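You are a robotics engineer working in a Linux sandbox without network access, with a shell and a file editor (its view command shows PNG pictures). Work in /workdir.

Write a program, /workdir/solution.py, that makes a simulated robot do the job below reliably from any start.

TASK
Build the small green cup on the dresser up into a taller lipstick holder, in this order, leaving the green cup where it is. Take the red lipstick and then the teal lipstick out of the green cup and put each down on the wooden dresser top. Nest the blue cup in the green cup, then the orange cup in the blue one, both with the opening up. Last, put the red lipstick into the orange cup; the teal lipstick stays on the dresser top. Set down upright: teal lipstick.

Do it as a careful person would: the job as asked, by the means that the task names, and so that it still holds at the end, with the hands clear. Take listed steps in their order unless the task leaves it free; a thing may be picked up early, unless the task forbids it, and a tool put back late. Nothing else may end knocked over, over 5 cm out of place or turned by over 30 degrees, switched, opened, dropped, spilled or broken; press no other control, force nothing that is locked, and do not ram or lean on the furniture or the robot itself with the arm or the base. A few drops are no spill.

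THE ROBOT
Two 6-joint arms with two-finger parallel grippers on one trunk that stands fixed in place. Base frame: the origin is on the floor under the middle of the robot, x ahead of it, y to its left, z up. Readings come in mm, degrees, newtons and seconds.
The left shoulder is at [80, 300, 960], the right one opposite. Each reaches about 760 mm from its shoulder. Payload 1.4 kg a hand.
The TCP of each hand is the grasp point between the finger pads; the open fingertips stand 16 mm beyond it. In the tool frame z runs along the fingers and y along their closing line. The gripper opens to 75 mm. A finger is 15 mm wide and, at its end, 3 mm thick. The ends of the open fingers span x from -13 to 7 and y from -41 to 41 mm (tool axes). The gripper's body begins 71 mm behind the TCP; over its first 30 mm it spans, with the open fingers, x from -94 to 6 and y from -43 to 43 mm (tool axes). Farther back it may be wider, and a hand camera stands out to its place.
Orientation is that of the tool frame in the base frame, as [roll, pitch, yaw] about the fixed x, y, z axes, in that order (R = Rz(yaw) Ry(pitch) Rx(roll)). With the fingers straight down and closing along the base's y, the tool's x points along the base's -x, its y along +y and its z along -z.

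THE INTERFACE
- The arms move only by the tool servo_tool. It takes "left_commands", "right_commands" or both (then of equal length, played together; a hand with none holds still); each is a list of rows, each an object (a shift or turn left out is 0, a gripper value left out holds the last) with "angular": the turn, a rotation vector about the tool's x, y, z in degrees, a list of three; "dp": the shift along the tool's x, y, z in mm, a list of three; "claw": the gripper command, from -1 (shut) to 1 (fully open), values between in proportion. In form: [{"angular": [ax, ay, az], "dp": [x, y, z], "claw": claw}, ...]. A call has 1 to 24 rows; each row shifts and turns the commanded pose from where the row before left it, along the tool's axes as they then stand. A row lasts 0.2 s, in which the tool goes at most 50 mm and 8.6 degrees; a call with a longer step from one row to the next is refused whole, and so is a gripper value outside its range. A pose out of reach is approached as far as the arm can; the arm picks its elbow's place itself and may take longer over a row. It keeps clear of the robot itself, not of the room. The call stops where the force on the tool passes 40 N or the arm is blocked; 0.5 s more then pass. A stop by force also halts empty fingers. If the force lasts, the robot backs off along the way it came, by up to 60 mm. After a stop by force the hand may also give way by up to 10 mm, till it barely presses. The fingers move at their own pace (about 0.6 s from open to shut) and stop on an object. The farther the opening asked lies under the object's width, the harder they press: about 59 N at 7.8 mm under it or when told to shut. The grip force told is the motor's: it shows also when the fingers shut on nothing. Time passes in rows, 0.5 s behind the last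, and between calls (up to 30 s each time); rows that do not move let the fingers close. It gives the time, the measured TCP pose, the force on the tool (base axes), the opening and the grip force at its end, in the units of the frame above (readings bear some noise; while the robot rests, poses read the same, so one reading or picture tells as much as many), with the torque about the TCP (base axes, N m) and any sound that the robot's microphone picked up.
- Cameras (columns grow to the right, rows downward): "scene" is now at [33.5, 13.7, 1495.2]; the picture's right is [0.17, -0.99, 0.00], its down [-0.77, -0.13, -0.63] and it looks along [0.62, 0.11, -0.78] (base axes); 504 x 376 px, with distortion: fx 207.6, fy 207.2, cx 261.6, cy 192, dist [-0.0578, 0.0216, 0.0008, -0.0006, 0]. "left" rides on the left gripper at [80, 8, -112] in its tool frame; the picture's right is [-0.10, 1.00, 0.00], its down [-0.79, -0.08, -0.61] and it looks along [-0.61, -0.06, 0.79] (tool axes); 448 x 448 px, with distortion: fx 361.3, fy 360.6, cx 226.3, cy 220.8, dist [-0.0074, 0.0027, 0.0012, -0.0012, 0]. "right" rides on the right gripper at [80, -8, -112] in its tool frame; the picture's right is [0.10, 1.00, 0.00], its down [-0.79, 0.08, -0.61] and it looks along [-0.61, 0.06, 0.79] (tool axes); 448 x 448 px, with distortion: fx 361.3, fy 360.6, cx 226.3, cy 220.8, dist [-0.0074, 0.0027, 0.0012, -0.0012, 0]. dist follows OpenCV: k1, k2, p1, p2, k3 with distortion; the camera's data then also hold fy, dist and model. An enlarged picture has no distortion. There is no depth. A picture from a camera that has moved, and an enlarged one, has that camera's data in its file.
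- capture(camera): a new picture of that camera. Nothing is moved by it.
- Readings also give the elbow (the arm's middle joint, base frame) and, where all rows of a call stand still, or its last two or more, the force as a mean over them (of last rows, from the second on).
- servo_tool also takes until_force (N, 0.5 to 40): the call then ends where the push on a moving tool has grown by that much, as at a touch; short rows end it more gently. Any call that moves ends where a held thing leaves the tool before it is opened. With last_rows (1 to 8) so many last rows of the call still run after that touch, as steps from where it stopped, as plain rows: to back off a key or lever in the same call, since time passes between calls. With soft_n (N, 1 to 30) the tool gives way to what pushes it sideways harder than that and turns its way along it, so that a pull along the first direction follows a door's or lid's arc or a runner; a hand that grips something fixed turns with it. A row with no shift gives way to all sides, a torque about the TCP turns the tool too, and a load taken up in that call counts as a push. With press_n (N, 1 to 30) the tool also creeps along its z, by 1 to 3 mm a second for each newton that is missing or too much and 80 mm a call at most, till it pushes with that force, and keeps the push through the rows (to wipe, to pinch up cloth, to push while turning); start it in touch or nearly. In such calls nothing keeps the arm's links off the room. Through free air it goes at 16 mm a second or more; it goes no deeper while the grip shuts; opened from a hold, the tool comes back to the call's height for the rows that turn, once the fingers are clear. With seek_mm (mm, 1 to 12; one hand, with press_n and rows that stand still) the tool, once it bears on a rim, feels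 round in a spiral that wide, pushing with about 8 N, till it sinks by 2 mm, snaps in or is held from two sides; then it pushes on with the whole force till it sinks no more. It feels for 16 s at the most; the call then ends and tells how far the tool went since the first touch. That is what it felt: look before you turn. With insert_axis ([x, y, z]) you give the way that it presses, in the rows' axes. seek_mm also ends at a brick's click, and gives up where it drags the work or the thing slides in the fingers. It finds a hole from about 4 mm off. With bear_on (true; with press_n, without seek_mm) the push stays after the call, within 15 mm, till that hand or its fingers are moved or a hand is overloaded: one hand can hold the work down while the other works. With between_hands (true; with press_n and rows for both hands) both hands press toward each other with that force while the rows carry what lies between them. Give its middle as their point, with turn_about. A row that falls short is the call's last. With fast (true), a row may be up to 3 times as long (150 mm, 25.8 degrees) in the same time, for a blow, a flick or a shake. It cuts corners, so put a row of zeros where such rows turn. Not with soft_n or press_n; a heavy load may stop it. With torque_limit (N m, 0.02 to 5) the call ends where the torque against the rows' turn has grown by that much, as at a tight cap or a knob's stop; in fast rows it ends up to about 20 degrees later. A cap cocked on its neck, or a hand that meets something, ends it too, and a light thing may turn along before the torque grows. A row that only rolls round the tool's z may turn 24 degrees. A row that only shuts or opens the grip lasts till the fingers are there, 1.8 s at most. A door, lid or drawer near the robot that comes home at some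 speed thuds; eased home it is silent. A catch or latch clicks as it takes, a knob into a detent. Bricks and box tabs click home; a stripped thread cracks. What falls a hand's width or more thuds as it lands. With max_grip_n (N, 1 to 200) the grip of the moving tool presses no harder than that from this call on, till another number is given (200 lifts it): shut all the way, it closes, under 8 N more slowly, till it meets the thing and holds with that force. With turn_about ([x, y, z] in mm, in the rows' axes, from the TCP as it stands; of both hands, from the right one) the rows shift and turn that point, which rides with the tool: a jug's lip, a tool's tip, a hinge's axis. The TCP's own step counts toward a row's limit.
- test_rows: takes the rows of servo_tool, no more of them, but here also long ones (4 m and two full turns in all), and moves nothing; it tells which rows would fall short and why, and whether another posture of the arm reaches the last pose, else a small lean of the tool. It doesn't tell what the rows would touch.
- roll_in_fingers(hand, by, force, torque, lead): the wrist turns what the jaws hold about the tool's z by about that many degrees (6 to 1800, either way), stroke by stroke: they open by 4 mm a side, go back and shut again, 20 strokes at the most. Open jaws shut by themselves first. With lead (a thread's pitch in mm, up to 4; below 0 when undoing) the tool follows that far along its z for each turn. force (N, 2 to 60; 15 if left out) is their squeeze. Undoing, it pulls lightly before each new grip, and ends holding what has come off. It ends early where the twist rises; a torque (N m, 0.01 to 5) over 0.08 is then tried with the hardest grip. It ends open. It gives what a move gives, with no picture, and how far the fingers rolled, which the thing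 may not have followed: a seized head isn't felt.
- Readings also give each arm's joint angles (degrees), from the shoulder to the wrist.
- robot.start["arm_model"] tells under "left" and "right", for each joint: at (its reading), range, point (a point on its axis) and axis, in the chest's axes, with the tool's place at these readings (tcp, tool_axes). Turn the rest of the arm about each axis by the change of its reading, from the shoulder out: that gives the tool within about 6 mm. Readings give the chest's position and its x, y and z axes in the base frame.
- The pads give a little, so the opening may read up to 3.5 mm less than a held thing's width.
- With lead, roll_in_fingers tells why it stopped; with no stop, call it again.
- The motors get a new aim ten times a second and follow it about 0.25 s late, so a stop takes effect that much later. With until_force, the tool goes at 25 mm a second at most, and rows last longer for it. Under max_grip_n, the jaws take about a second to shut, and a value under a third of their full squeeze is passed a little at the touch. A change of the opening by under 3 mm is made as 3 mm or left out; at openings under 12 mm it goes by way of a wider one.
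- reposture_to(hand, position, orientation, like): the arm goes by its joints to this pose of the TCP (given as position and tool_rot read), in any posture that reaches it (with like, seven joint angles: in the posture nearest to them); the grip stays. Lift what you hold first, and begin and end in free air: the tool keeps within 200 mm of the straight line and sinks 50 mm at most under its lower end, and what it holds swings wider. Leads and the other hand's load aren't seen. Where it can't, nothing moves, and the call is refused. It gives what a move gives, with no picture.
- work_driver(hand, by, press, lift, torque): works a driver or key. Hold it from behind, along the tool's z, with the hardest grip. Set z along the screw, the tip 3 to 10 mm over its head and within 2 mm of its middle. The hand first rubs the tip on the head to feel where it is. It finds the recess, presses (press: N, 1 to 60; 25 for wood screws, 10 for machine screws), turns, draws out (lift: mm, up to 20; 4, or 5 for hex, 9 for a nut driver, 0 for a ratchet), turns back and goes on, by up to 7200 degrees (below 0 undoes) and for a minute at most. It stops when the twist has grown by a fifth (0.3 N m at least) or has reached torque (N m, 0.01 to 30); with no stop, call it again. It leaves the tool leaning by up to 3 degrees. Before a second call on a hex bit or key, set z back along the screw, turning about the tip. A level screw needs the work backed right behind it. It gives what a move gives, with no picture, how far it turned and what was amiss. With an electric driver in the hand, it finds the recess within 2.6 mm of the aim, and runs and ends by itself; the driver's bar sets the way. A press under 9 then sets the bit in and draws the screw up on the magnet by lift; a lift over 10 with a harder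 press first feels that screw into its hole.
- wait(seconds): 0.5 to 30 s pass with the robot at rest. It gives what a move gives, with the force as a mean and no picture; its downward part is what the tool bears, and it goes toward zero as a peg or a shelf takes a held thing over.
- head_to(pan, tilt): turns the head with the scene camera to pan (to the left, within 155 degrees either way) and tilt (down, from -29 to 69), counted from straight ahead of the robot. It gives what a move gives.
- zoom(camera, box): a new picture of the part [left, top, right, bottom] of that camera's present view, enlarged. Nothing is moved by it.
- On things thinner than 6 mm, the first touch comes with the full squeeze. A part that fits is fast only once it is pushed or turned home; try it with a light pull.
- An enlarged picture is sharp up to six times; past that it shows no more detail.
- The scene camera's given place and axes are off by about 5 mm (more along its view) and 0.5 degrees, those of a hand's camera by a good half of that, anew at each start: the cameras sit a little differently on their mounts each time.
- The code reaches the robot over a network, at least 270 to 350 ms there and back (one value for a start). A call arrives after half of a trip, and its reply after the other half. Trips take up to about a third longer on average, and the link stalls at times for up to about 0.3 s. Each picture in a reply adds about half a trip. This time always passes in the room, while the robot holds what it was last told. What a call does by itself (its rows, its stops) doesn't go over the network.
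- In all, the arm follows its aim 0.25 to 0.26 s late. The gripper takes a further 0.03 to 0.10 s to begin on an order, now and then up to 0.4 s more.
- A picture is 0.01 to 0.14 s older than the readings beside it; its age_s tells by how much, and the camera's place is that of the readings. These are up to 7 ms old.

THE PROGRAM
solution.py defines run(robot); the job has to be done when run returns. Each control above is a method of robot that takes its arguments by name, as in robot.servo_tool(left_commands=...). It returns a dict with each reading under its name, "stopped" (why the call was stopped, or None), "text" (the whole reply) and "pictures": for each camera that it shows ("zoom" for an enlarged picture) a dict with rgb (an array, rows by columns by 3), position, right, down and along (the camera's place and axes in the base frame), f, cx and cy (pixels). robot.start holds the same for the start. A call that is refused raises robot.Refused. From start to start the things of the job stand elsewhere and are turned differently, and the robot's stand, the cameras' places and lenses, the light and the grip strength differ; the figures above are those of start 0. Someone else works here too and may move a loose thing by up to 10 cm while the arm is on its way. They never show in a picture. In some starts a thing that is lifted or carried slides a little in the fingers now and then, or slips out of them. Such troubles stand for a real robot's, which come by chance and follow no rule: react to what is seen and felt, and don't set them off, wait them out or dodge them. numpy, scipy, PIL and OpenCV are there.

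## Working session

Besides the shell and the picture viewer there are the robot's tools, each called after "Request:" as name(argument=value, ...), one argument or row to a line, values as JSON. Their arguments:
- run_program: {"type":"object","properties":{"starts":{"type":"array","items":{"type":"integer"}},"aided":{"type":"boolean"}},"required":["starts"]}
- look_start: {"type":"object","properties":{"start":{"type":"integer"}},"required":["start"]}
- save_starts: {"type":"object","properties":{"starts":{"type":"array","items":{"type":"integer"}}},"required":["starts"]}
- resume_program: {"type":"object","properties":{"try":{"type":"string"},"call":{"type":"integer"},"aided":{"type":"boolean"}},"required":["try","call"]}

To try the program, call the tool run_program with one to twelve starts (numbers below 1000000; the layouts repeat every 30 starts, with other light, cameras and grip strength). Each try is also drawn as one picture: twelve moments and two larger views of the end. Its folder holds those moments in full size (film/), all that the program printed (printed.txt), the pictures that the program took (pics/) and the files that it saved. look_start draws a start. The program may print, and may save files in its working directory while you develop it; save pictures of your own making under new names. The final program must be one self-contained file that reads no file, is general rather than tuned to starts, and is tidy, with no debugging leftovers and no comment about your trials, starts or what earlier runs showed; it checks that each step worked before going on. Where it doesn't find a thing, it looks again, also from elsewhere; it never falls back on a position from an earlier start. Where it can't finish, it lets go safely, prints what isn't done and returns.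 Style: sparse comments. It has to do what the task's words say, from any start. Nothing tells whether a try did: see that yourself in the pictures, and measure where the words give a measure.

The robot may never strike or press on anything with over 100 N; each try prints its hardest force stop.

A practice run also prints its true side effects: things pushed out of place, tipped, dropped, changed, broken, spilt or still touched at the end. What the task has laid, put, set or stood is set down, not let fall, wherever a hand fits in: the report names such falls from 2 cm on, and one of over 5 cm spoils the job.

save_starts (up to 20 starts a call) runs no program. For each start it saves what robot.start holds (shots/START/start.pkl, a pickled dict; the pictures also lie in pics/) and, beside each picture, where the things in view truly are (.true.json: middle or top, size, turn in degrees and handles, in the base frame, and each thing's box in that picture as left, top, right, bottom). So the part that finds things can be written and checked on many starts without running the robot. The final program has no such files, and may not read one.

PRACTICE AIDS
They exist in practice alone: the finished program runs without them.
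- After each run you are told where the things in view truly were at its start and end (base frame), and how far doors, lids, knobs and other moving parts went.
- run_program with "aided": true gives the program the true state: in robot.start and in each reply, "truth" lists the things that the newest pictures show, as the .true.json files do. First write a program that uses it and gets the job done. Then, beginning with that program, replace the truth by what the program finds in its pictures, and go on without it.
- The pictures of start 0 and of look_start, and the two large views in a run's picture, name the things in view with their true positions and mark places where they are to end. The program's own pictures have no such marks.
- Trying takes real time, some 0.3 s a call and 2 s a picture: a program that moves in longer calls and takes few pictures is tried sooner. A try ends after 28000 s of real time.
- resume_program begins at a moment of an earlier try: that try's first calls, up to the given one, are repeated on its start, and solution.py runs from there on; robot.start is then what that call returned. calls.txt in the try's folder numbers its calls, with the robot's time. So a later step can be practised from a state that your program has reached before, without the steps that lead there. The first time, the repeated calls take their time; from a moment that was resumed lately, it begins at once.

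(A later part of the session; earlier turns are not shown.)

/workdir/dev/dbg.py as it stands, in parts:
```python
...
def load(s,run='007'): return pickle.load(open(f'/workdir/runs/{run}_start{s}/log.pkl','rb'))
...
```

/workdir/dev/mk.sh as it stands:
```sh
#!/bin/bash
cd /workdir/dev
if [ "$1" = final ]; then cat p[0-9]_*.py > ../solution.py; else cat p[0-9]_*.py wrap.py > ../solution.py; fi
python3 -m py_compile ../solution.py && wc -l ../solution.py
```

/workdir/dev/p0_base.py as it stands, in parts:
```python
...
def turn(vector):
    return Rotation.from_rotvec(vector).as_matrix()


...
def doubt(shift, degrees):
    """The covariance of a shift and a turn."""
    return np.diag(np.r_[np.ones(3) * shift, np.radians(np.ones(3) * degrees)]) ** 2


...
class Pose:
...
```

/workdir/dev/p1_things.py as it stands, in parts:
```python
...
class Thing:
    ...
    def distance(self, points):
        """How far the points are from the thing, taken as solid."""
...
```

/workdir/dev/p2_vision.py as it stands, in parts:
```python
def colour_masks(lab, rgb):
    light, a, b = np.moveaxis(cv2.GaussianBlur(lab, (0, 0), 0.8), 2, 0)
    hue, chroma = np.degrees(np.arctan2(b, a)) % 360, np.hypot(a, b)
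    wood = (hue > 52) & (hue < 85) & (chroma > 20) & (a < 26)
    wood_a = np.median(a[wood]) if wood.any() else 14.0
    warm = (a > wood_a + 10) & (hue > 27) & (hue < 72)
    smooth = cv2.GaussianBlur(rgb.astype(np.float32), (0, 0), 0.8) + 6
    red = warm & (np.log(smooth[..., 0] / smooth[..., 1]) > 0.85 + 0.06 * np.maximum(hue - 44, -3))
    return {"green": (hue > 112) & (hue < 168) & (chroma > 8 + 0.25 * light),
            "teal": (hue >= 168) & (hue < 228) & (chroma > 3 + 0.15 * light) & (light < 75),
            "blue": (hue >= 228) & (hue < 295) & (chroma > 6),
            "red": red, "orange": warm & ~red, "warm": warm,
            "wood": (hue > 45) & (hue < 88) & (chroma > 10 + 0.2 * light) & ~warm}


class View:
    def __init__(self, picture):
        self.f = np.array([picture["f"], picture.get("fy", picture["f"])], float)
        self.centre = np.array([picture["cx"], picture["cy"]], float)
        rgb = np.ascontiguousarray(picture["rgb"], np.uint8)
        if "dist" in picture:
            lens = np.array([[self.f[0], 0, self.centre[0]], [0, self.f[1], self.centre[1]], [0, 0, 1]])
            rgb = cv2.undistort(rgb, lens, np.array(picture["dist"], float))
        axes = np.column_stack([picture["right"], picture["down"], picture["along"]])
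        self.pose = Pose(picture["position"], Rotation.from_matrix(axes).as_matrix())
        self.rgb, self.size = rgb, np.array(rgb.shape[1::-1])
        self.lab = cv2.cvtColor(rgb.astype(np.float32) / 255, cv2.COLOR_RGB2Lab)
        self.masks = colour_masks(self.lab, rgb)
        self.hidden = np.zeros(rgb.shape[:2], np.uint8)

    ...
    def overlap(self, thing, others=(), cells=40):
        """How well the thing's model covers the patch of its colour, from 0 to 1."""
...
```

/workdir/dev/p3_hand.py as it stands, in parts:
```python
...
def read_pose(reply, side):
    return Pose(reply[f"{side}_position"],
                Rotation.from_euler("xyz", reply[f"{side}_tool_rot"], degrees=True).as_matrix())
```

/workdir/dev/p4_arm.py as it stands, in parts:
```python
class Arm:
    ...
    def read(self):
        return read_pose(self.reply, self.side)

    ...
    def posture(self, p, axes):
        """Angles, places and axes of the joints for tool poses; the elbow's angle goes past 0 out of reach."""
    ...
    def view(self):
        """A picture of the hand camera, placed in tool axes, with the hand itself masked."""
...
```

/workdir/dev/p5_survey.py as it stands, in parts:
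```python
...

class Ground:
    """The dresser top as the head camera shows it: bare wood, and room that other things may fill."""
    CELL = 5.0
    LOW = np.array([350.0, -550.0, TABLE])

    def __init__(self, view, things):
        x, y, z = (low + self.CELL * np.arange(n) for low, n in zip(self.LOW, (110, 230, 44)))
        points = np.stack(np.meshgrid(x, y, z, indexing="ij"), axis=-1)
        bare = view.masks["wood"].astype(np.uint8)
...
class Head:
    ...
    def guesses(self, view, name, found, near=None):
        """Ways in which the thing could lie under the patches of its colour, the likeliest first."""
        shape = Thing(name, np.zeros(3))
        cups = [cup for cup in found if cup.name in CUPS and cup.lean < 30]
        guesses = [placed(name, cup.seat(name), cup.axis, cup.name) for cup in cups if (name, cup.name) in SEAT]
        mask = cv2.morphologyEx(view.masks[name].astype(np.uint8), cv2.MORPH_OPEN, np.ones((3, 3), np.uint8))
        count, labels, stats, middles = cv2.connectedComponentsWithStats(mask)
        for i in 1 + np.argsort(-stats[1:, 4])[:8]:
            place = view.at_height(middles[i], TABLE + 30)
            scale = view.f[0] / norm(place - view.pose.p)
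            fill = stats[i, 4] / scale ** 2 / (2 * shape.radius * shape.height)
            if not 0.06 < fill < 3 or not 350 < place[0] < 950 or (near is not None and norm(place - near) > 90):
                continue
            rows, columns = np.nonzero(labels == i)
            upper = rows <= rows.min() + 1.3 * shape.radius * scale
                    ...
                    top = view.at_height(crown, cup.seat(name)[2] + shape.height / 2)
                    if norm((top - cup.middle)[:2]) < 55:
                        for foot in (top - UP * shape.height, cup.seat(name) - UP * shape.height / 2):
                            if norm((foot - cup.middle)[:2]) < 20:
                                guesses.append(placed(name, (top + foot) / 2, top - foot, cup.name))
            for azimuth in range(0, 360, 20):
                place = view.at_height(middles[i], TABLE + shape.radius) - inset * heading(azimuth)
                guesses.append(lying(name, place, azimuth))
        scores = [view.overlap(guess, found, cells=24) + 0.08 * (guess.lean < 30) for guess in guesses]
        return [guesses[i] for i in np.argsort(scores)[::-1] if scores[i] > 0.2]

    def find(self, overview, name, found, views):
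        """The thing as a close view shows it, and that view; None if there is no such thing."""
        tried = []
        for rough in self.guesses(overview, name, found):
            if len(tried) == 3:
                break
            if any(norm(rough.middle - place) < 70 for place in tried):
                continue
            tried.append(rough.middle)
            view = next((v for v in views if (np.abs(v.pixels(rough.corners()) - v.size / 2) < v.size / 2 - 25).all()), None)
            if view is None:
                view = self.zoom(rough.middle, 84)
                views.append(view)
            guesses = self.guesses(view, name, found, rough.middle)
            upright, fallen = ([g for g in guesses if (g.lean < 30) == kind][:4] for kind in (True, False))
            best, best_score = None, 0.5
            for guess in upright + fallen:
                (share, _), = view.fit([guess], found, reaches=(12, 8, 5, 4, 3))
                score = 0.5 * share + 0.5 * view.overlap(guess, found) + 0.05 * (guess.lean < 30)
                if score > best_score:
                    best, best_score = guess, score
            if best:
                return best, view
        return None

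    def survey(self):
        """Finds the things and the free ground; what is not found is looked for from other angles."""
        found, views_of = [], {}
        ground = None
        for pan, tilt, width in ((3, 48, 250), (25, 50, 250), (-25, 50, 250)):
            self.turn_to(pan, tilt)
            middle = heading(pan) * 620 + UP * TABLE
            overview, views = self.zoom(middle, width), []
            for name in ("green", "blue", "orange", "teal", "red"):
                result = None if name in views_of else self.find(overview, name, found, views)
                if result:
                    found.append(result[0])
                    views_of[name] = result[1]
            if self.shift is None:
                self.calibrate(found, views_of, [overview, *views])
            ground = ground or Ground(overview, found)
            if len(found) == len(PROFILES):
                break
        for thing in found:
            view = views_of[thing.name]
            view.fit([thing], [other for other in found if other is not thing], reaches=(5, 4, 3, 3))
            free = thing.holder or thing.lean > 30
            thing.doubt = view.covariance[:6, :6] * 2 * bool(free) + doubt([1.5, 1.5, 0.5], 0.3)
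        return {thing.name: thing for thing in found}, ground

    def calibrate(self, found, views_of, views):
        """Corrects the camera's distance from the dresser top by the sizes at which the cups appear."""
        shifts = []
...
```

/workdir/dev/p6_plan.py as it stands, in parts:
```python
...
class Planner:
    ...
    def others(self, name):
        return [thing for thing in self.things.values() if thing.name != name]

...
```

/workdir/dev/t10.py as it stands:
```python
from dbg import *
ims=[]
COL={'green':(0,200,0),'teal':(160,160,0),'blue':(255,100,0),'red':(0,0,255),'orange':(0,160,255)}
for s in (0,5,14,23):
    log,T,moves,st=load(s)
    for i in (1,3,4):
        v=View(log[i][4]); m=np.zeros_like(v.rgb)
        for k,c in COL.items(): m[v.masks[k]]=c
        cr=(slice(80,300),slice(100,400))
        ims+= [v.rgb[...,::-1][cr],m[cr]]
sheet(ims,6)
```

View /workdir/pics/z.png

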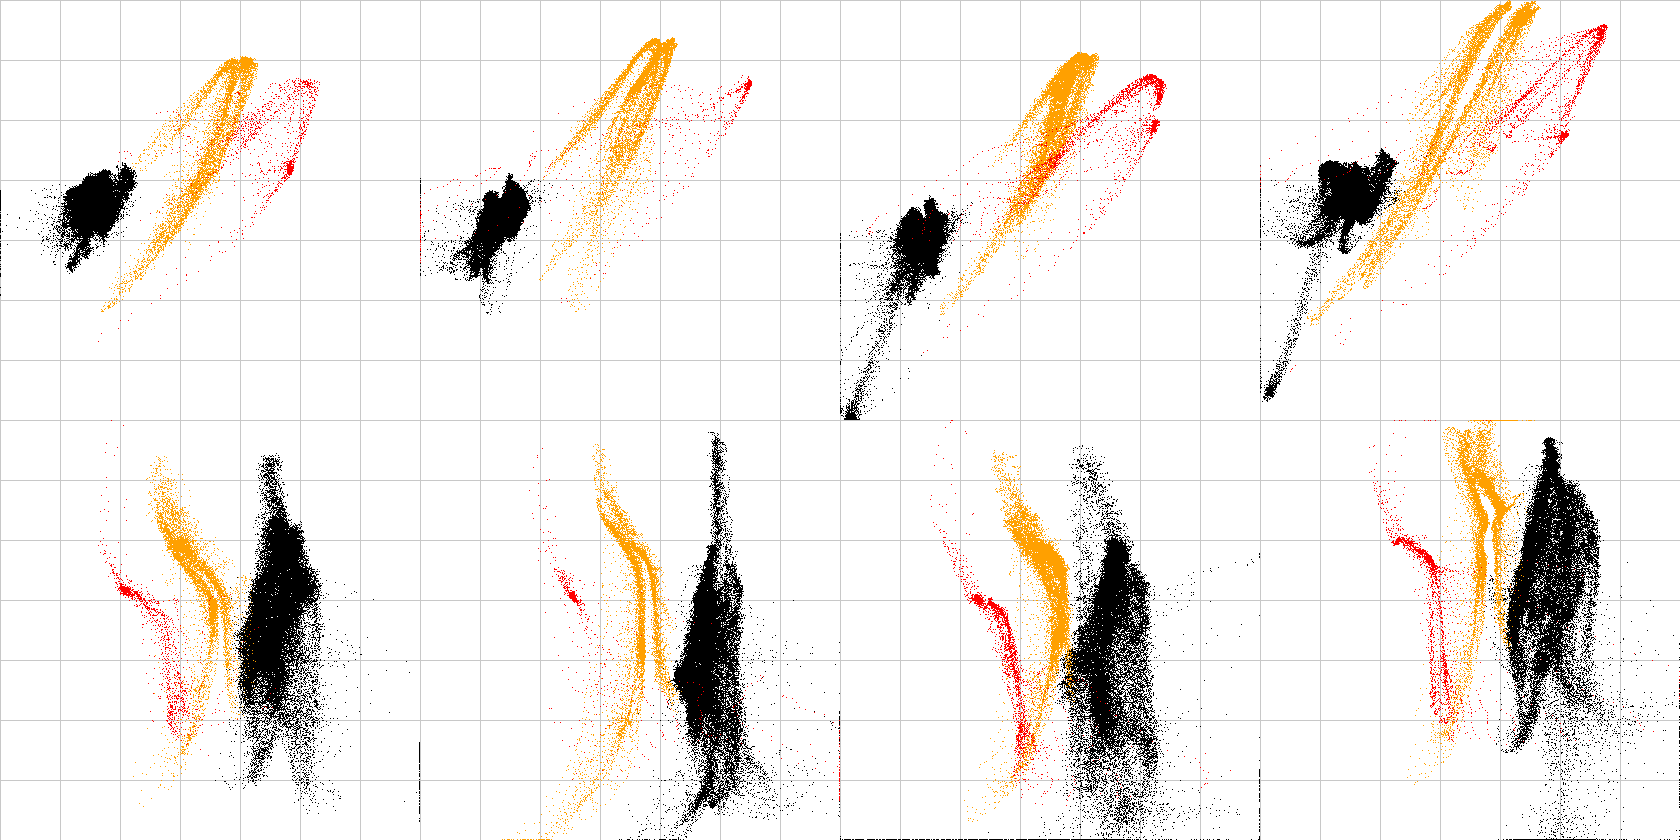

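```bash
cd /workdir/dev; python3 - <<'EOF'
s=open('p2_vision.py').read()
old=s[:s.index('    return {"green"')]
new='''def colour_masks(lab):
    """Where the picture shows each colour. Red and orange are told by how they differ from the wood."""
    light, a, b = np.moveaxis(cv2.GaussianBlur(lab, (0, 0), 0.8), 2, 0)
    hue, chroma = np.degrees(np.arctan2(b, a)) % 360, np.hypot(a, b)
    wood = (hue > 55) & (hue < 85) & (chroma > 20) & (a < 26)
    wood_a, wood_b = (np.median(a[wood]), np.median(b[wood])) if wood.any() else (14.0, 34.0)
    warm = (a - wood_a > np.minimum(10, 8 + 0.3 * (b - wood_b))) & (hue > 27) & (hue < 72) & (a > wood_a)
    red = warm & (light > 33) & (hue < np.degrees(np.arctan2(wood_b, wood_a)) - 14.5 - 0.45 * np.maximum(light - 52, 0))
'''
s=s.replace(old,new).replace('colour_masks(self.lab, rgb)','colour_masks(self.lab)')
open('p2_vision.py','w').write(s)
s=open('p5_survey.py').read()
s=s.replace('''        mask = cv2.morphologyEx(view.masks[name].astype(np.uint8), cv2.MORPH_OPEN, np.ones((3, 3), np.uint8))
''','''        mask = ndimage.binary_opening(view.masks[name], np.ones((3, 3)))
        mask = ndimage.binary_closing(mask, np.ones((7, 7))).astype(np.uint8)
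''')
s=s.replace('''        scores = [view.overlap(guess''','''        guesses = [guess for guess in guesses if stands_free(guess, found)]
        scores = [view.overlap(guess''')
s=s.replace('''                if score > best_score:''','''                if score > best_score and stands_free(guess, found):''')
s=s.replace('''class Ground:''','''def stands_free(thing, others):
    """Whether a thing that is said to rest on the dresser keeps out of the others."""
    core = thing.middle + np.outer([-0.4, 0, 0.4], thing.axis) * thing.height
    return bool(thing.holder) or all(other.distance(core).min() > 0.4 * thing.radius for other in others)


class Ground:''')
open('p5_survey.py','w').write(s)
EOF
python3 t7.py | head -4; python3 t10.py
```

```text
0 1.7 [-11.1  -2.1  11.6] 535.0 [('green', None, [1.4, -7.3, -0.0], 0.1), ('blue', None, [1.7, -6.8, -0.0], 0.1), ('orange', None, [2.6, -8.0, -0.1], 0.1), ('teal', 'green', [3.0, -7.0, -1.4], 3.4), ('red', 'green', [1.1, -7.4, -1.5], 0.2)]
5 1.4 [ 3.1 -0.2 -4.1] 445.0 [('green', None, [5.7, 1.4, 0.1], 0.2), ('blue', None, [6.8, 1.9, 0.1], 0.1), ('orange', None, [6.1, 1.1, 0.0], 0.2), ('teal', 'green', [5.0, 1.0, -1.4], 0.5), ('red', 'green', [2.5, 2.1, -1.4], 6.7)]
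14 1.2 [-0.9  0.2  0.9] 535.0 [('green', None, [2.8, 11.4, -0.0], 0.1), ('blue', None, [2.9, 12.6, 0.1], 0.2), ('orange', None, [3.3, 10.4, -0.1], 0.1), ('teal', 'green', [2.2, 10.7, -1.7], 2.4), ('red', 'green', [1.9, 11.5, -1.5], 1.7)]
23 1.2 [ 7.5  0.7 -7.5] 535.0 [('green', None, [2.5, 4.8, 0.0], 0.1), ('blue', None, [1.5, 5.0, 0.1], 0.1), ('orange', None, [3.2, 3.6, 0.0], 0.0), ('teal', 'green', [1.2, 3.5, -1.6], 3.3), ('red', 'green', [1.5, 5.2, -1.4], 1.8)]
```

View /workdir/pics/z.png

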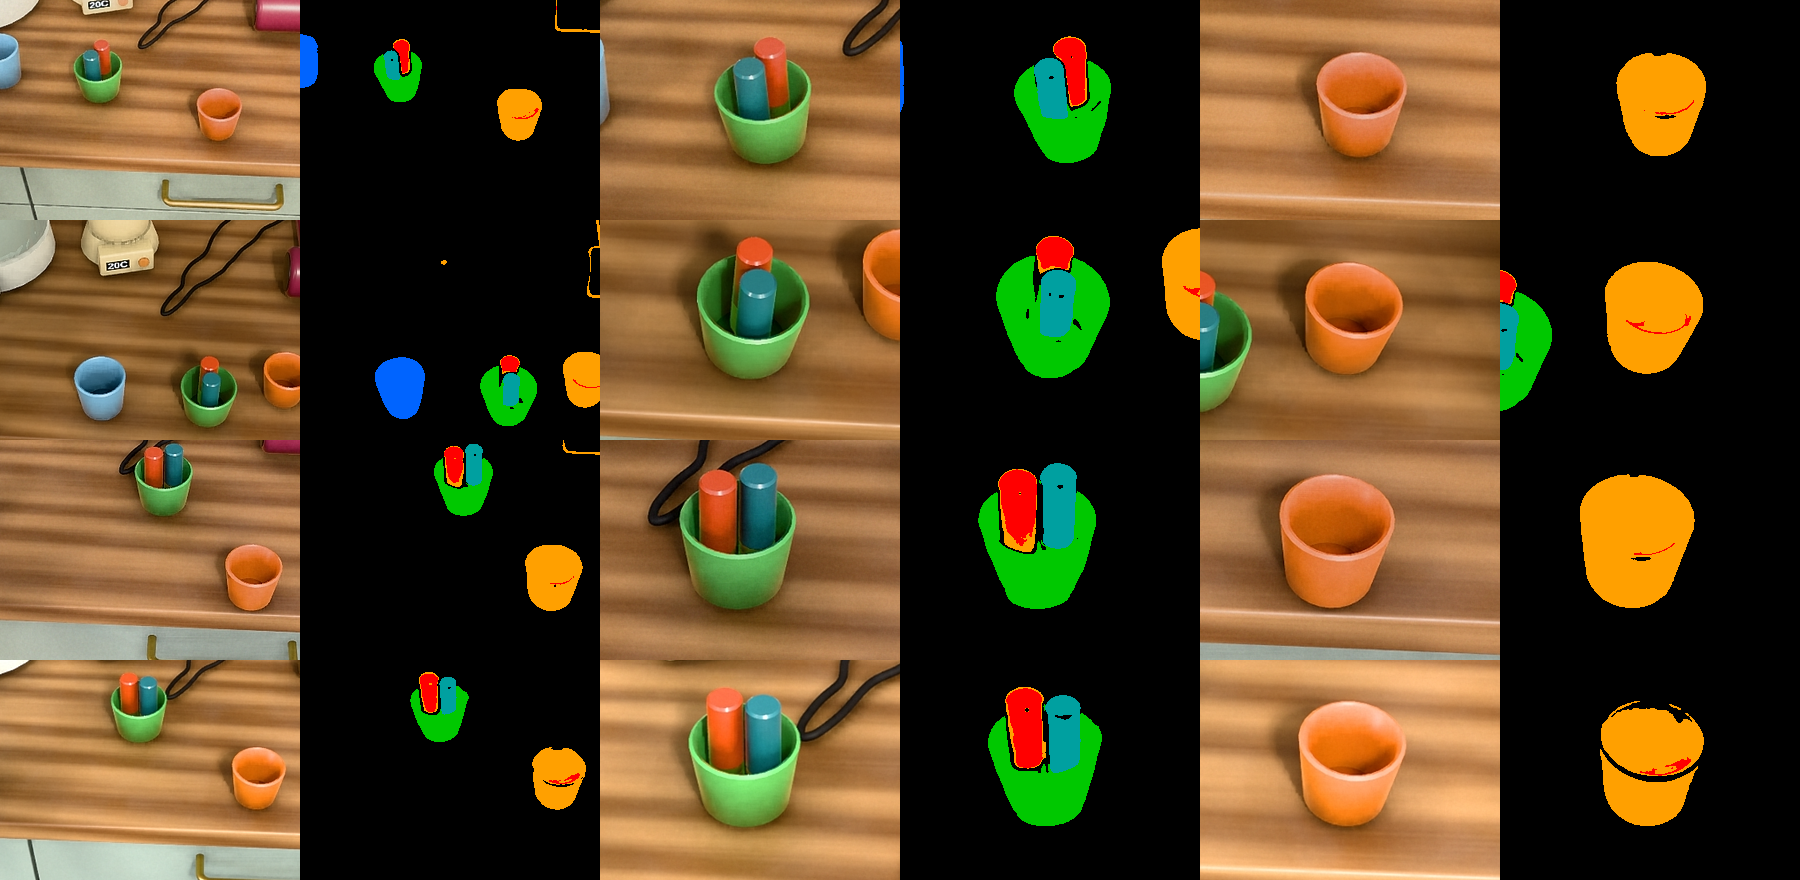

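```bash
cd /workdir/dev; python3 - <<'EOF'
s=open('p5_survey.py').read()
s=s.replace('''            view = views_of[thing.name]
            view.fit([thing], [other for other in found if other is not thing], reaches=(5, 4, 3, 3))
            free = thing.holder or thing.lean > 30
            thing.doubt = view.covariance[:6, :6] * 2 * bool(free) + doubt([1.5, 1.5, 0.5], 0.3)
''','''            view = views_of[thing.name]
            if thing.name in LIPSTICKS and thing.lean < 11:
                # So slight a lean cannot last.
                thing.middle, thing.axis = thing.top - UP * thing.height / 2, UP
                thing.doubt = doubt([5, 5, 1], 0.2)
            view.fit([thing], [other for other in found if other is not thing], reaches=(5, 4, 3, 3))
            thing.doubt = 2 * view.covariance[:6, :6] + doubt([1.5, 1.5, 0.5], 0.3)
''')
open('p5_survey.py','w').write(s)
EOF
python3 t7.py | head -4; ./mk.sh
```

```text
0 1.3 [-11.1  -2.1  11.6] 535.0 [('green', None, [1.4, -7.3, -0.0], 0.1), ('blue', None, [1.7, -6.8, -0.0], 0.1), ('orange', None, [2.6, -8.0, -0.1], 0.1), ('teal', 'green', [1.3, -7.0, -1.5], 0.0), ('red', 'green', [1.2, -7.4, -1.5], 0.0)]
5 1.2 [ 3.1 -0.2 -4.1] 445.0 [('green', None, [5.7, 1.4, 0.1], 0.2), ('blue', None, [6.8, 1.9, 0.1], 0.1), ('orange', None, [6.1, 1.1, 0.0], 0.2), ('teal', 'green', [5.2, 1.1, -1.4], 0.0), ('red', 'green', [5.9, 1.2, -1.8], 0.0)]
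14 1.2 [-0.9  0.2  0.9] 535.0 [('green', None, [2.8, 11.4, -0.0], 0.1), ('blue', None, [2.9, 12.6, 0.1], 0.2), ('orange', None, [3.3, 10.4, -0.1], 0.1), ('teal', 'green', [3.0, 11.1, -1.6], 0.0), ('red', 'green', [2.7, 11.5, -1.4], 0.0)]
23 1.2 [ 7.5  0.7 -7.5] 535.0 [('green', None, [2.5, 4.8, 0.0], 0.1), ('blue', None, [1.5, 5.0, 0.1], 0.1), ('orange', None, [3.2, 3.6, 0.0], 0.0), ('teal', 'green', [2.6, 4.3, -1.6], 0.0), ('red', 'green', [2.2, 5.1, -1.5], 0.0)]
1208 ../solution.py
```

Request:
run_program(
  starts=[21],
  aided=true,
)

```text
start 21: the program ran to its end; ended at 491 s after 377 calls; force stops 0; side effects: none; picture: runs/008_start21/film.png
truly, at the start (base frame, mm): dressing counter top [580.0, -50.0, 840.0], turned -90.0 degrees; dosing cup middle [544.0, 261.0, 870.0], turned -49.0 degrees; stacking cup middle [557.0, 150.0, 865.0], turned 90.0 degrees; stacking cup middle [568.0, -117.0, 865.0], turned 118.0 degrees; hairbrush middle [560.0, -298.0, 854.0], turned -10.0 degrees; lid middle [545.0, 150.0, 897.0], turned 90.0 degrees; face cloth middle [580.0, 421.0, 846.0], its own corners [[496.0, 477.0, 843.0], [496.0, 473.0, 849.0], [673.0, 449.0, 849.0], [673.0, 453.0, 843.0]], 53% lying open; lid middle [569.0, 150.0, 897.0], turned 90.0 degrees; dresser left top drawer middle [674.0, 517.0, 723.0], slid to 0.0 (shut 0.0, open 335.0); hair dryer middle [807.0, -188.0, 876.0], turned -90.0 degrees; clip-in hair piece middle [572.0, -653.0, 841.0], its own corners [[537.0, -540.0, 841.0], [530.0, -761.0, 841.0], [600.0, -766.0, 842.0], [607.0, -545.0, 841.0]], 100% lying open; bottle steriliser middle [797.0, 341.0, 945.0], turned -102.0 degrees; dresser middle top drawer middle [674.0, -50.0, 723.0], slid to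 0.0 (shut 0.0, open 335.0); straightener arm middle [787.0, -500.0, 889.0], turned to -0.0 degrees (shut 0.0, open 8.0); heat-proof mat middle [785.0, -500.0, 842.0], turned -90.0 degrees; bottle steriliser lid middle [798.0, 340.0, 1058.0], turned to -0.0 degrees (shut 0.0, open 100.0)
truly, at the end (base frame, mm): lipstick middle [643.0, 174.0, 874.0], turned 98.0 degrees; dressing counter top [580.0, -50.0, 840.0], turned -90.0 degrees; lipstick middle [637.0, 76.0, 874.0], turned 81.0 degrees; dosing cup middle [569.0, 144.0, 894.0], turned -63.0 degrees; stacking cup middle [568.0, 145.0, 865.0], turned 88.0 degrees; stacking cup middle [571.0, 144.0, 931.0], turned 140.0 degrees; hairbrush middle [560.0, -298.0, 854.0], turned -10.0 degrees; face cloth middle [580.0, 421.0, 846.0], its own corners [[496.0, 477.0, 843.0], [496.0, 473.0, 849.0], [673.0, 449.0, 849.0], [673.0, 453.0, 843.0]], 53% lying open; lid middle [643.0, 174.0, 891.0], turned 98.0 degrees; steriliser button middle [695.0, 334.0, 866.0], slid to -0.0 (shut 0.0, open 3.0); clip-in hair piece middle [572.0, -653.0, 841.0], its own corners [[537.0, -540.0, 841.0], [530.0, -761.0, 841.0], [600.0, -766.0, 842.0], [607.0, -545.0, 841.0]], 100% lying open; lid middle [637.0, 76.0, 891.0], turned 81.0 degrees
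truly, parts that move: dresser left top drawer slides from 0 (shut) to 335 (open) mm: 0 at the start, 0 to 0 on the way, 0 at the end; dresser middle top drawer slides from 0 (shut) to 335 (open) mm: 0 at the start, 0 to 0 on the way, 0 at the end; straightener arm turns from 0 (shut) to 8 (open) degrees: -0 at the start, -0 to -0 on the way, -0 at the end; bottle steriliser lid turns from 0 (shut) to 100 (open) degrees: -0 at the start, -0 to -0 on the way, -0 at the end; dresser right top drawer slides from 0 (shut) to 335 (open) mm: 0 at the start, 0 to 0 on the way, 0 at the end; hot towel cabinet switch turns from 0 (shut) to 18 (open) degrees: -0 at the start, -0 to -0 on the way, -0 at the end; steriliser button slides from 0 (shut) to 3 (open) mm: -0 at the start, -0 to -0 on the way, -0 at the end; bottle warmer button slides from 0 (shut) to 3 (open) mm: -0 at the start, -0 to -0 on the way, -0 at the end
t 61 err [16.1, 13.6, -18.8] orange[576.9, -111.3, 864.3]
[258]     home miss [-0.3, -1.0, 0.3] lag [-0.4, 1.0, -6.3] F [-5.4, 3.7, 1.0]
  [259] look setback: the orange one is not where it was
  [259] take setback: the orange one is not where it was
Looking again: the orange one is not where it was.
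[269] survey green:None[570.6, 152.5, 864.6]/0 blue:green[571.2, 152.0, 894.2]/3 orange:None[577.1, -111.4, 864.2]/0 teal:None[642.8, 81.5, 878.4]/0 red:None[648.0, 179.3, 878.4]/0
[272]   look True pose [518.2, -62.3, 931.6] az -37 tilt 60 err [15.8, 13.2, -18.1] orange[577.2, -111.4, 864.1]
[275]   look True pose [552.9, -91.3, 910.4] az -37 tilt 61 err [16.3, 13.9, -18.8] orange[577.0, -111.4, 864.1]
[277]     home miss [-0.1, -0.4, 0.8] lag [-1.2, -1.2, -6.4] F [-5.2, 4.8, 0.0]
[278]   look True pose [570.0, -106.5, 890.4] az -37 tilt 61 err [16.2, 14.4, -18.8] orange[577.2, -111.6, 864.1]
[283]   look False pose [569.3, -106.8, 899.2] az -37 tilt 58 err [16.1, 14.5, -18.6] held [19.2, -0.2, 21.6] lean 2.1
[283] took orange left [570.2, -106.1, 889.3] az -37 tilt 60 opening 56.4
[287]   look True pose [506.1, 230.6, 993.0] az -16 tilt 60 err [9.6, 7.5, -14.5] held [19.3, -0.3, 22.2] lean 2.1 blue[571.6, 152.3, 894.1]
[302]     home miss [-0.8, 0.8, -3.0] lag [2.0, -1.4, 6.8] F [-1.1, -0.3, -1.8]
[303]   look True pose [562.8, 157.1, 978.0] az -15 tilt 62 err [11.6, 10.3, -15.0] held [19.5, -0.3, 22.5] lean 1.0 blue[571.2, 151.9, 894.4]
[311]     home miss [0.1, 0.0, 0.8] lag [-0.8, -0.4, 6.4] F [4.0, -1.7, 0.7]
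[312]   look True pose [561.6, 154.4, 979.9] az -15 tilt 63 err [11.4, 9.8, -15.3] held [19.6, -0.3, 22.1] lean 0.7 blue[571.3, 152.1, 894.5]
[320]     home miss [0.2, 0.2, -0.5] lag [1.9, -0.2, 0.8] F [-4.2, 0.3, -1.0]
[321]   look True pose [563.0, 154.5, 965.7] az -15 tilt 62 err [11.4, 9.3, -14.4] held [18.9, -0.3, 22.0] lean 1.6 blue[571.3, 152.5, 894.3]
[335]     home miss [7.3, -2.1, 9.3] lag [-33.4, 13.9, -68.4] F [-2.0, 0.3, 7.6]
[339]     lower miss [8.5, -2.1, 11.0] lag [-34.5, 13.8, -70.1] F [-1.6, -0.2, 8.1]
[343] let go at [572.6, 152.3, 915.3] in blue
[360] survey green:None[577.1, 151.0, 864.6]/0 blue:green[578.4, 150.5, 893.9]/3 orange:None[647.8, 166.4, 866.1]/83 teal:None[643.1, 81.5, 878.4]/0
Looking again: the red one is not to be seen.
[377] survey green:None[577.1, 150.9, 864.6]/0 blue:green[578.1, 150.4, 894.2]/2 orange:None[647.8, 166.4, 866.1]/84 teal:None[643.0, 81.5, 878.4]/0
Looking again: the red one is not to be seen.
```

```bash
cd /workdir; cat runs/008_start21/printed.txt | cut -c1-220
```

```text
[11] survey green:None[565.8, 156.1, 864.5]/0 blue:None[553.7, 267.7, 869.2]/0 orange:None[577.3, -111.3, 864.2]/0 teal:green[577.3, 156.2, 880.9]/0 red:green[554.2, 156.2, 881.1]/0
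[15]   look True pose [505.9, 182.8, 963.8] az -14 tilt 44 err [8.1, 10.4, -11.1] red[552.7, 156.7, 881.6]
[18]   look True pose [525.5, 166.4, 934.9] az -15 tilt 45 err [8.7, 11.2, -11.4] red[552.1, 156.7, 881.6]
[20]     home miss [0.1, 0.2, 0.9] lag [3.2, -3.0, -0.6] F [-4.6, 2.5, -1.1]
[21]   look True pose [545.7, 158.9, 916.0] az -15 tilt 45 err [9.0, 11.7, -11.5] red[552.1, 156.6, 881.3]
[26]   look True pose [549.9, 157.1, 969.5] az -15 tilt 44 err [9.7, 11.2, -11.7] held [22.3, 0.1, 28.9] lean 2.7
[26] took red left [547.2, 158.0, 914.2] az -15 tilt 45 opening 20.1
[51]     home miss [0.2, 1.8, 0.7] lag [1.1, -1.9, 11.2] F [-7.3, 0.9, -2.8]
[52]   look False pose [644.4, 187.7, 940.2] az -8 tilt 47 err [8.6, 12.0, -13.4] held [22.0, -0.2, 31.4] lean 5.2
[54]     home miss [0.1, 0.3, 0.2] lag [0.9, -2.3, 11.0] F [5.5, -0.4, -0.3]
[55]   look True pose [639.8, 187.6, 924.3] az -7 tilt 52 err [9.6, 12.5, -12.7] held [22.0, -0.1, 31.5] lean 0.3
[59]     home miss [0.6, -0.5, 0.5] lag [-0.5, -2.2, 9.3] F [5.1, 0.0, -0.7]
[60]   look True pose [639.6, 186.4, 918.3] az -7 tilt 53 err [10.0, 12.6, -13.0] held [22.1, -0.1, 31.3] lean 0.4
[66]     home miss [-0.8, -0.6, -0.4] lag [0.3, -1.6, 9.7] F [1.0, -0.5, -0.7]
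[73]     lower miss [-1.5, -1.4, -0.6] lag [1.0, -0.8, 9.9] F [0.0, 0.4, -1.9]
[77] let go at [650.0, 185.0, 878.5] in None
[84] survey green:None[564.6, 156.2, 864.5]/0 blue:None[553.7, 267.7, 869.2]/0 orange:None[577.1, -111.4, 864.2]/0 teal:green[576.1, 156.2, 881.1]/0 red:None[648.3, 179.3, 878.3]/0
[87]   look True pose [506.3, 175.5, 960.8] az -15 tilt 49 err [8.7, 10.8, -12.1] teal[577.8, 155.8, 880.5]
[90]   look True pose [546.9, 163.0, 932.1] az -15 tilt 49 err [9.0, 11.4, -12.3] teal[578.7, 155.8, 879.4]
[92]     home miss [-0.0, -0.6, 0.2] lag [3.4, -0.4, 0.4] F [-5.4, 1.6, -0.2]
[93]   look True pose [571.5, 156.9, 911.7] az -15 tilt 50 err [9.3, 11.4, -13.1] teal[577.6, 155.9, 880.6]
[107]     home miss [-0.4, 0.2, -0.1] lag [0.2, 0.7, 8.1] F [3.9, -0.5, -1.9]
[108]   look True pose [569.2, 157.0, 912.4] az -15 tilt 50 err [8.9, 10.2, -13.5] teal[577.3, 156.4, 880.7]
[113]   look True pose [569.9, 156.1, 965.5] az -16 tilt 49 err [9.1, 10.8, -13.2] held [22.5, -0.2, 25.7] lean 0.7
[113] took teal left [568.5, 158.2, 913.4] az -15 tilt 50 opening 20.1
[119]     home miss [0.2, -0.1, -0.9] lag [-0.6, -1.9, 14.8] F [5.0, -1.5, -0.4]
[120]   look False pose [645.8, 81.8, 936.4] az -22 tilt 49 err [9.8, 12.0, -14.7] held [22.1, -0.3, 26.5] lean 1.5
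[127]     home miss [-0.0, 0.5, -0.1] lag [0.4, 0.0, -4.2] F [-4.6, 2.2, -0.3]
[128]   look False pose [645.7, 82.5, 920.6] az -22 tilt 48 err [9.4, 12.2, -14.5] held [22.2, -0.3, 26.4] lean 0.3
[136]     home miss [0.9, -0.1, -1.2] lag [0.0, 0.6, -0.9] F [1.8, -0.7, 1.0]
[137]   look False pose [646.6, 81.8, 914.5] az -22 tilt 48 err [9.4, 12.2, -14.5] held [21.8, -0.3, 27.2] lean 2.1
[143]     home miss [-0.2, 0.2, -0.4] lag [0.7, 0.4, -2.2] F [-7.2, 3.3, -1.3]
[147]     lower miss [-0.2, 0.2, -0.2] lag [0.7, 0.4, -2.4] F [-5.7, 2.1, -0.9]
[151] let go at [650.0, 80.0, 878.5] in None
[158] survey green:None[564.6, 156.0, 864.5]/0 blue:None[553.7, 267.7, 869.2]/0 orange:None[577.1, -111.4, 864.2]/0 teal:None[642.9, 81.7, 878.5]/0 red:None[648.3, 179.4, 878.4]/0
[161]   look True pose [511.0, 268.1, 974.1] az -2 tilt 30 err [6.6, 9.3, -8.0] blue[552.9, 267.3, 869.5]
[164]   look True pose [533.9, 265.8, 935.8] az -1 tilt 30 err [6.4, 8.9, -8.2] blue[552.4, 267.6, 869.5]
[175]     home miss [0.8, 0.1, -0.2] lag [1.3, 0.5, 3.2] F [-0.8, 0.2, -1.7]
[176]   look True pose [548.4, 266.6, 903.0] az -0 tilt 30 err [6.0, 8.0, -8.9] blue[551.9, 267.9, 869.7]
[182]     home miss [0.9, -0.4, -1.0] lag [-1.9, 2.3, 5.9] F [5.7, -1.4, 0.4]
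[183]   look True pose [548.2, 267.2, 902.9] az -0 tilt 30 err [6.1, 7.6, -9.0] blue[552.0, 267.8, 869.6]
[188]   look True pose [544.7, 266.7, 915.1] az -0 tilt 29 err [6.1, 7.6, -9.1] held [13.0, 0.2, 30.9] lean 1.0
[188] took blue left [549.1, 267.7, 903.6] az -0 tilt 30 opening 58.8
[191]   look True pose [504.6, 242.6, 964.3] az -14 tilt 29 err [6.8, 9.7, -7.9] held [13.0, 0.2, 30.9] lean 1.2 green[564.6, 155.5, 864.6]
[197]     home miss [-0.1, -0.4, -0.5] lag [0.4, 0.5, -3.2] F [0.5, -0.2, 1.4]
[198]   look True pose [561.0, 155.8, 956.9] az -14 tilt 30 err [7.9, 11.3, -8.4] held [12.9, 0.2, 30.9] lean 0.1 green[564.4, 155.7, 864.5]
[209]     home miss [-0.0, 0.0, -1.5] lag [1.9, 0.5, 12.9] F [0.5, 0.0, -2.7]
[210]   look True pose [560.4, 156.5, 953.5] az -14 tilt 29 err [7.8, 11.1, -8.9] held [12.9, 0.2, 30.9] lean 0.3 green[564.3, 155.8, 864.6]
[217]     home miss [-0.3, 0.2, 1.2] lag [0.5, 0.2, 5.9] F [-0.5, 0.6, 0.0]
[218]   look True pose [559.9, 156.8, 942.9] az -14 tilt 30 err [7.6, 10.9, -9.0] held [12.9, 0.2, 30.9] lean 0.2 green[564.5, 155.9, 864.7]
[232]     home miss [6.5, -2.4, 6.6] lag [-37.3, 13.0, -59.1] F [-1.9, 0.7, 10.3]
[237]     lower miss [7.5, -2.4, 7.5] lag [-38.3, 13.0, -60.0] F [-3.6, 1.6, 11.3]
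[241] let go at [564.5, 155.9, 878.2] in green
[247] survey green:None[570.6, 152.5, 864.6]/0 blue:green[571.3, 152.1, 894.1]/3 orange:None[577.1, -111.4, 864.2]/0 teal:None[643.0, 81.6, 878.4]/0 red:None[648.3, 179.4, 878.4]/0
[250]   look True pose [519.3, -61.3, 925.4] az -36 tilt 59 err [15.9, 13.5, -17.7] orange[576.8, -111.3, 864.2]
[254]   look True pose [551.1, -91.9, 908.6] az -37 tilt 61 err [16.1, 13.6, -18.8] orange[576.9, -111.3, 864.3]
[258]     home miss [-0.3, -1.0, 0.3] lag [-0.4, 1.0, -6.3] F [-5.4, 3.7, 1.0]
  [259] look setback: the orange one is not where it was
  [259] take setback: the orange one is not where it was
Looking again: the orange one is not where it was.
[269] survey green:None[570.6, 152.5, 864.6]/0 blue:green[571.2, 152.0, 894.2]/3 orange:None[577.1, -111.4, 864.2]/0 teal:None[642.8, 81.5, 878.4]/0 red:None[648.0, 179.3, 878.4]/0
[272]   look True pose [518.2, -62.3, 931.6] az -37 tilt 60 err [15.8, 13.2, -18.1] orange[577.2, -111.4, 864.1]
[275]   look True pose [552.9, -91.3, 910.4] az -37 tilt 61 err [16.3, 13.9, -18.8] orange[577.0, -111.4, 864.1]
[277]     home miss [-0.1, -0.4, 0.8] lag [-1.2, -1.2, -6.4] F [-5.2, 4.8, 0.0]
[278]   look True pose [570.0, -106.5, 890.4] az -37 tilt 61 err [16.2, 14.4, -18.8] orange[577.2, -111.6, 864.1]
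[283]   look False pose [569.3, -106.8, 899.2] az -37 tilt 58 err [16.1, 14.5, -18.6] held [19.2, -0.2, 21.6] lean 2.1
[283] took orange left [570.2, -106.1, 889.3] az -37 tilt 60 opening 56.4
[287]   look True pose [506.1, 230.6, 993.0] az -16 tilt 60 err [9.6, 7.5, -14.5] held [19.3, -0.3, 22.2] lean 2.1 blue[571.6, 152.3, 894.1]
[302]     home miss [-0.8, 0.8, -3.0] lag [2.0, -1.4, 6.8] F [-1.1, -0.3, -1.8]
[303]   look True pose [562.8, 157.1, 978.0] az -15 tilt 62 err [11.6, 10.3, -15.0] held [19.5, -0.3, 22.5] lean 1.0 blue[571.2, 151.9, 894.4]
[311]     home miss [0.1, 0.0, 0.8] lag [-0.8, -0.4, 6.4] F [4.0, -1.7, 0.7]
[312]   look True pose [561.6, 154.4, 979.9] az -15 tilt 63 err [11.4, 9.8, -15.3] held [19.6, -0.3, 22.1] lean 0.7 blue[571.3, 152.1, 894.5]
[320]     home miss [0.2, 0.2, -0.5] lag [1.9, -0.2, 0.8] F [-4.2, 0.3, -1.0]
[321]   look True pose [563.0, 154.5, 965.7] az -15 tilt 62 err [11.4, 9.3, -14.4] held [18.9, -0.3, 22.0] lean 1.6 blue[571.3, 152.5, 894.3]
[335]     home miss [7.3, -2.1, 9.3] lag [-33.4, 13.9, -68.4] F [-2.0, 0.3, 7.6]
[339]     lower miss [8.5, -2.1, 11.0] lag [-34.5, 13.8, -70.1] F [-1.6, -0.2, 8.1]
[343] let go at [572.6, 152.3, 915.3] in blue
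[360] survey green:None[577.1, 151.0, 864.6]/0 blue:green[578.4, 150.5, 893.9]/3 orange:None[647.8, 166.4, 866.1]/83 teal:None[643.1, 81.5, 878.4]/0
Looking again: the red one is not to be seen.
[377] survey green:None[577.1, 150.9, 864.6]/0 blue:green[578.1, 150.4, 894.2]/2 orange:None[647.8, 166.4, 866.1]/84 teal:None[643.0, 81.5, 878.4]/0
Looking again: the red one is not to be seen.
```

View /workdir/runs/008_start21/film.png

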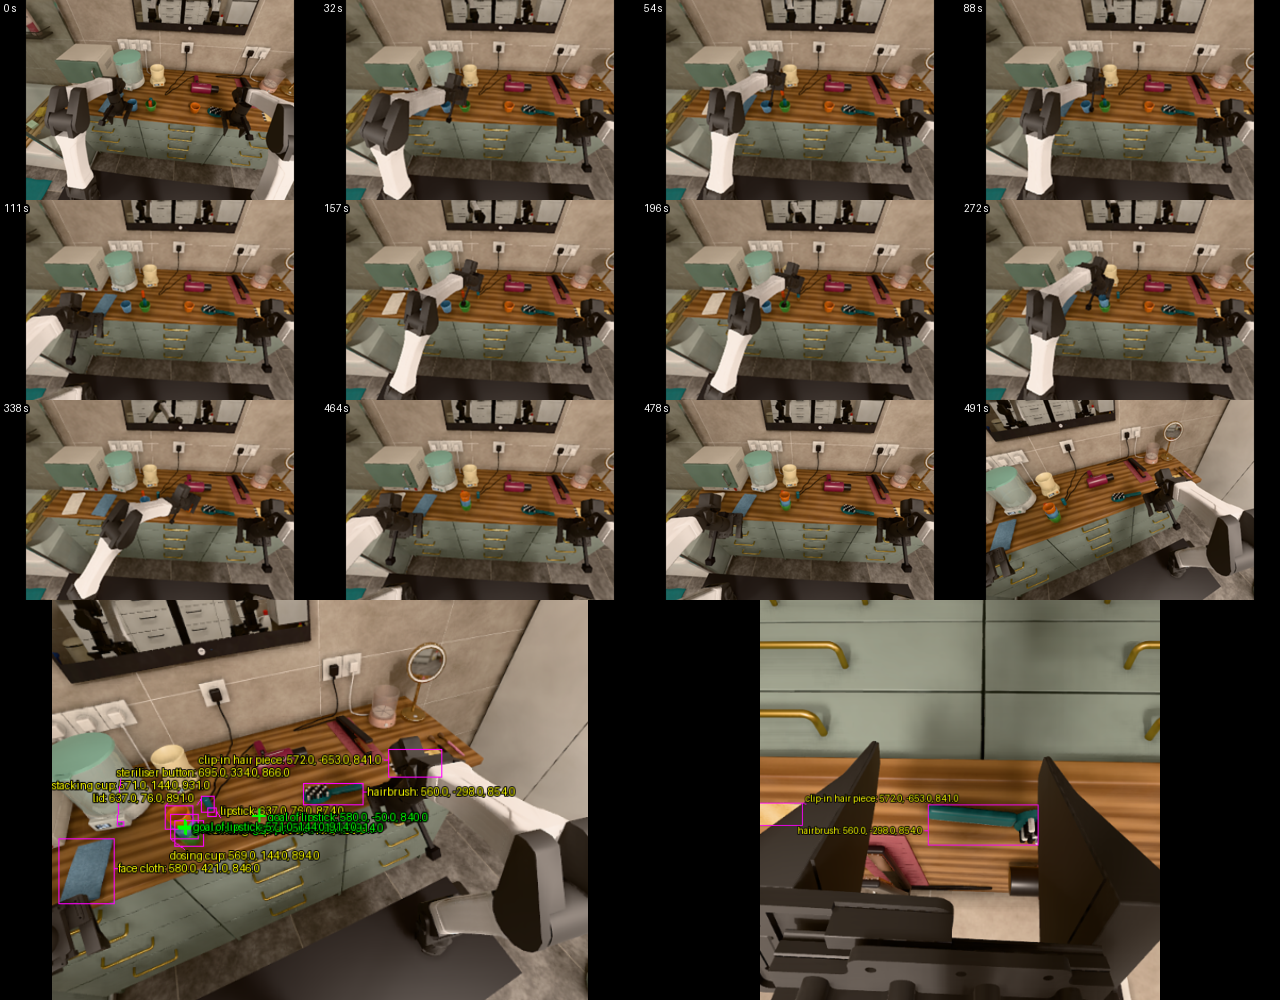

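```bash
cd /workdir/dev; cat >> dbg.py <<'EOF'
def load2(name):
    st,log=pickle.load(open(glob.glob(f'/workdir/runs/{name}*/log.pkl')[0],'rb'))
    for _,_,r in log:
        for p in r.get('pictures',{}).values(): p['rgb']=cv2.imdecode(p['rgb'],1)
    return st,log
class Replay:
    replay=True
    class Refused(Exception): pass
    class End(BaseException): pass
    def __init__(s,name,upto=10**9): s.start,s.log=load2(name); s.n=0; s.upto=upto
    def __getattr__(s,name):
        def call(**kw):
            if s.n>=min(len(s.log),s.upto) or s.log[s.n][0]!=name: raise Replay.End(f'diverged at {s.n+1} {name}')
            s.n+=1; return s.log[s.n-1][2]
        return call
EOF
cat > t12.py <<'EOF'
from dbg import *
st,log=load2(sys.argv[1]); lo,hi=int(sys.argv[2]),int(sys.argv[3])
class R: start=st
arms={h:Arm(R,h) for h in ('left','right')}
cmd={h:read_pose(st,h) for h in arms}; h='left'; np.set_printoptions(suppress=True,linewidth=200,precision=1,floatmode='fixed')
for i,(n,kw,r) in enumerate(log,1):
    if n=='servo_tool':
        h='left' if 'left_commands' in kw else 'right'
        for row in kw[h+'_commands']: cmd[h]=cmd[h]@Pose(row.get('dp',[0,0,0]),turn(np.radians(row.get('angular',[0,0,0]))))
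    if lo<=i<=hi and h+'_position' in r:
        p=read_pose(r,h); a=arms[h]
        qc=a.posture(cmd[h].p,cmd[h].axes)[0]; q=a.posture(p.p,p.axes)[0]
        print(i,n[:4],len(kw.get(h+'_commands',[])),r['clock'],'cmd',cmd[h].p,'read',p.p,'qlag',qc-q,'q',q,'F',r[h+'_force'],r[h+'_opening'])
EOF
python3 t12.py 008 20 76
```

```text
Traceback (most recent call last):
  File "/workdir/dev/t12.py", line 2, in <module>
    st,log=load2(sys.argv[1]); lo,hi=int(sys.argv[2]),int(sys.argv[3])
           ~~~~~^^^^^^^^^^^^^
  File "/workdir/dev/dbg.py", line 42, in load2
    st,log=pickle.load(open(glob.glob(f'/workdir/runs/{name}*/log.pkl')[0],'rb'))
                            ~~~~~~~~~~~~~~~~~~~~~~~~~~~~~~~~~~~~~~~~~~~^^^
IndexError: list index out of range
```

```bash
cd /workdir/dev; python3 t12.py 008 188 242; ls ../runs/008_start21/pics | grep png | tr '\n' ' '
```

```text
000_left.png 000_right.png 000_scene.png 008_scene.png 009_zoom.png 010_zoom.png 011_zoom.png 012_zoom.png 017_left.png 021_left.png 025_left.png 032_left.png 064_left.png 067_left.png 073_left.png 098_zoom.png 099_zoom.png 101_zoom.png 102_zoom.png 103_zoom.png 107_left.png 110_left.png 114_left.png 131_left.png 137_left.png 145_left.png 154_left.png 164_left.png 184_zoom.png 185_zoom.png 186_zoom.png 187_zoom.png 188_zoom.png 191_left.png 195_left.png 208_left.png 215_left.png 221_left.png 224_left.png 232_left.png 245_left.png 253_left.png 282_zoom.png 283_zoom.png 284_zoom.png 285_zoom.png 288_left.png 292_left.png 298_left.png 305_zoom.png 306_zoom.png 307_zoom.png 308_zoom.png 312_left.png 315_left.png 318_left.png 324_left.png 328_left.png 345_left.png 354_left.png 364_left.png 391_zoom.png 392_zoom.png 394_zoom.png 397_scene.png 398_zoom.png 399_zoom.png 400_zoom.png 403_scene.png 404_zoom.png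 405_zoom.png 408_scene.png 409_zoom.png 410_zoom.png 411_zoom.png 414_scene.png 415_zoom.png 416_zoom.png 417_zoom.png 420_scene.png 421_zoom.png 422_zoom.png Traceback (most recent call last):
  File "/workdir/dev/t12.py", line 2, in <module>
    st,log=load2(sys.argv[1]); lo,hi=int(sys.argv[2]),int(sys.argv[3])
           ~~~~~^^^^^^^^^^^^^
  File "/workdir/dev/dbg.py", line 42, in load2
    st,log=pickle.load(open(glob.glob(f'/workdir/runs/{name}*/log.pkl')[0],'rb'))
                            ~~~~~~~~~~~~~~~~~~~~~~~~~~~~~~~~~~~~~~~~~~~^^^
IndexError: list index out of range
```

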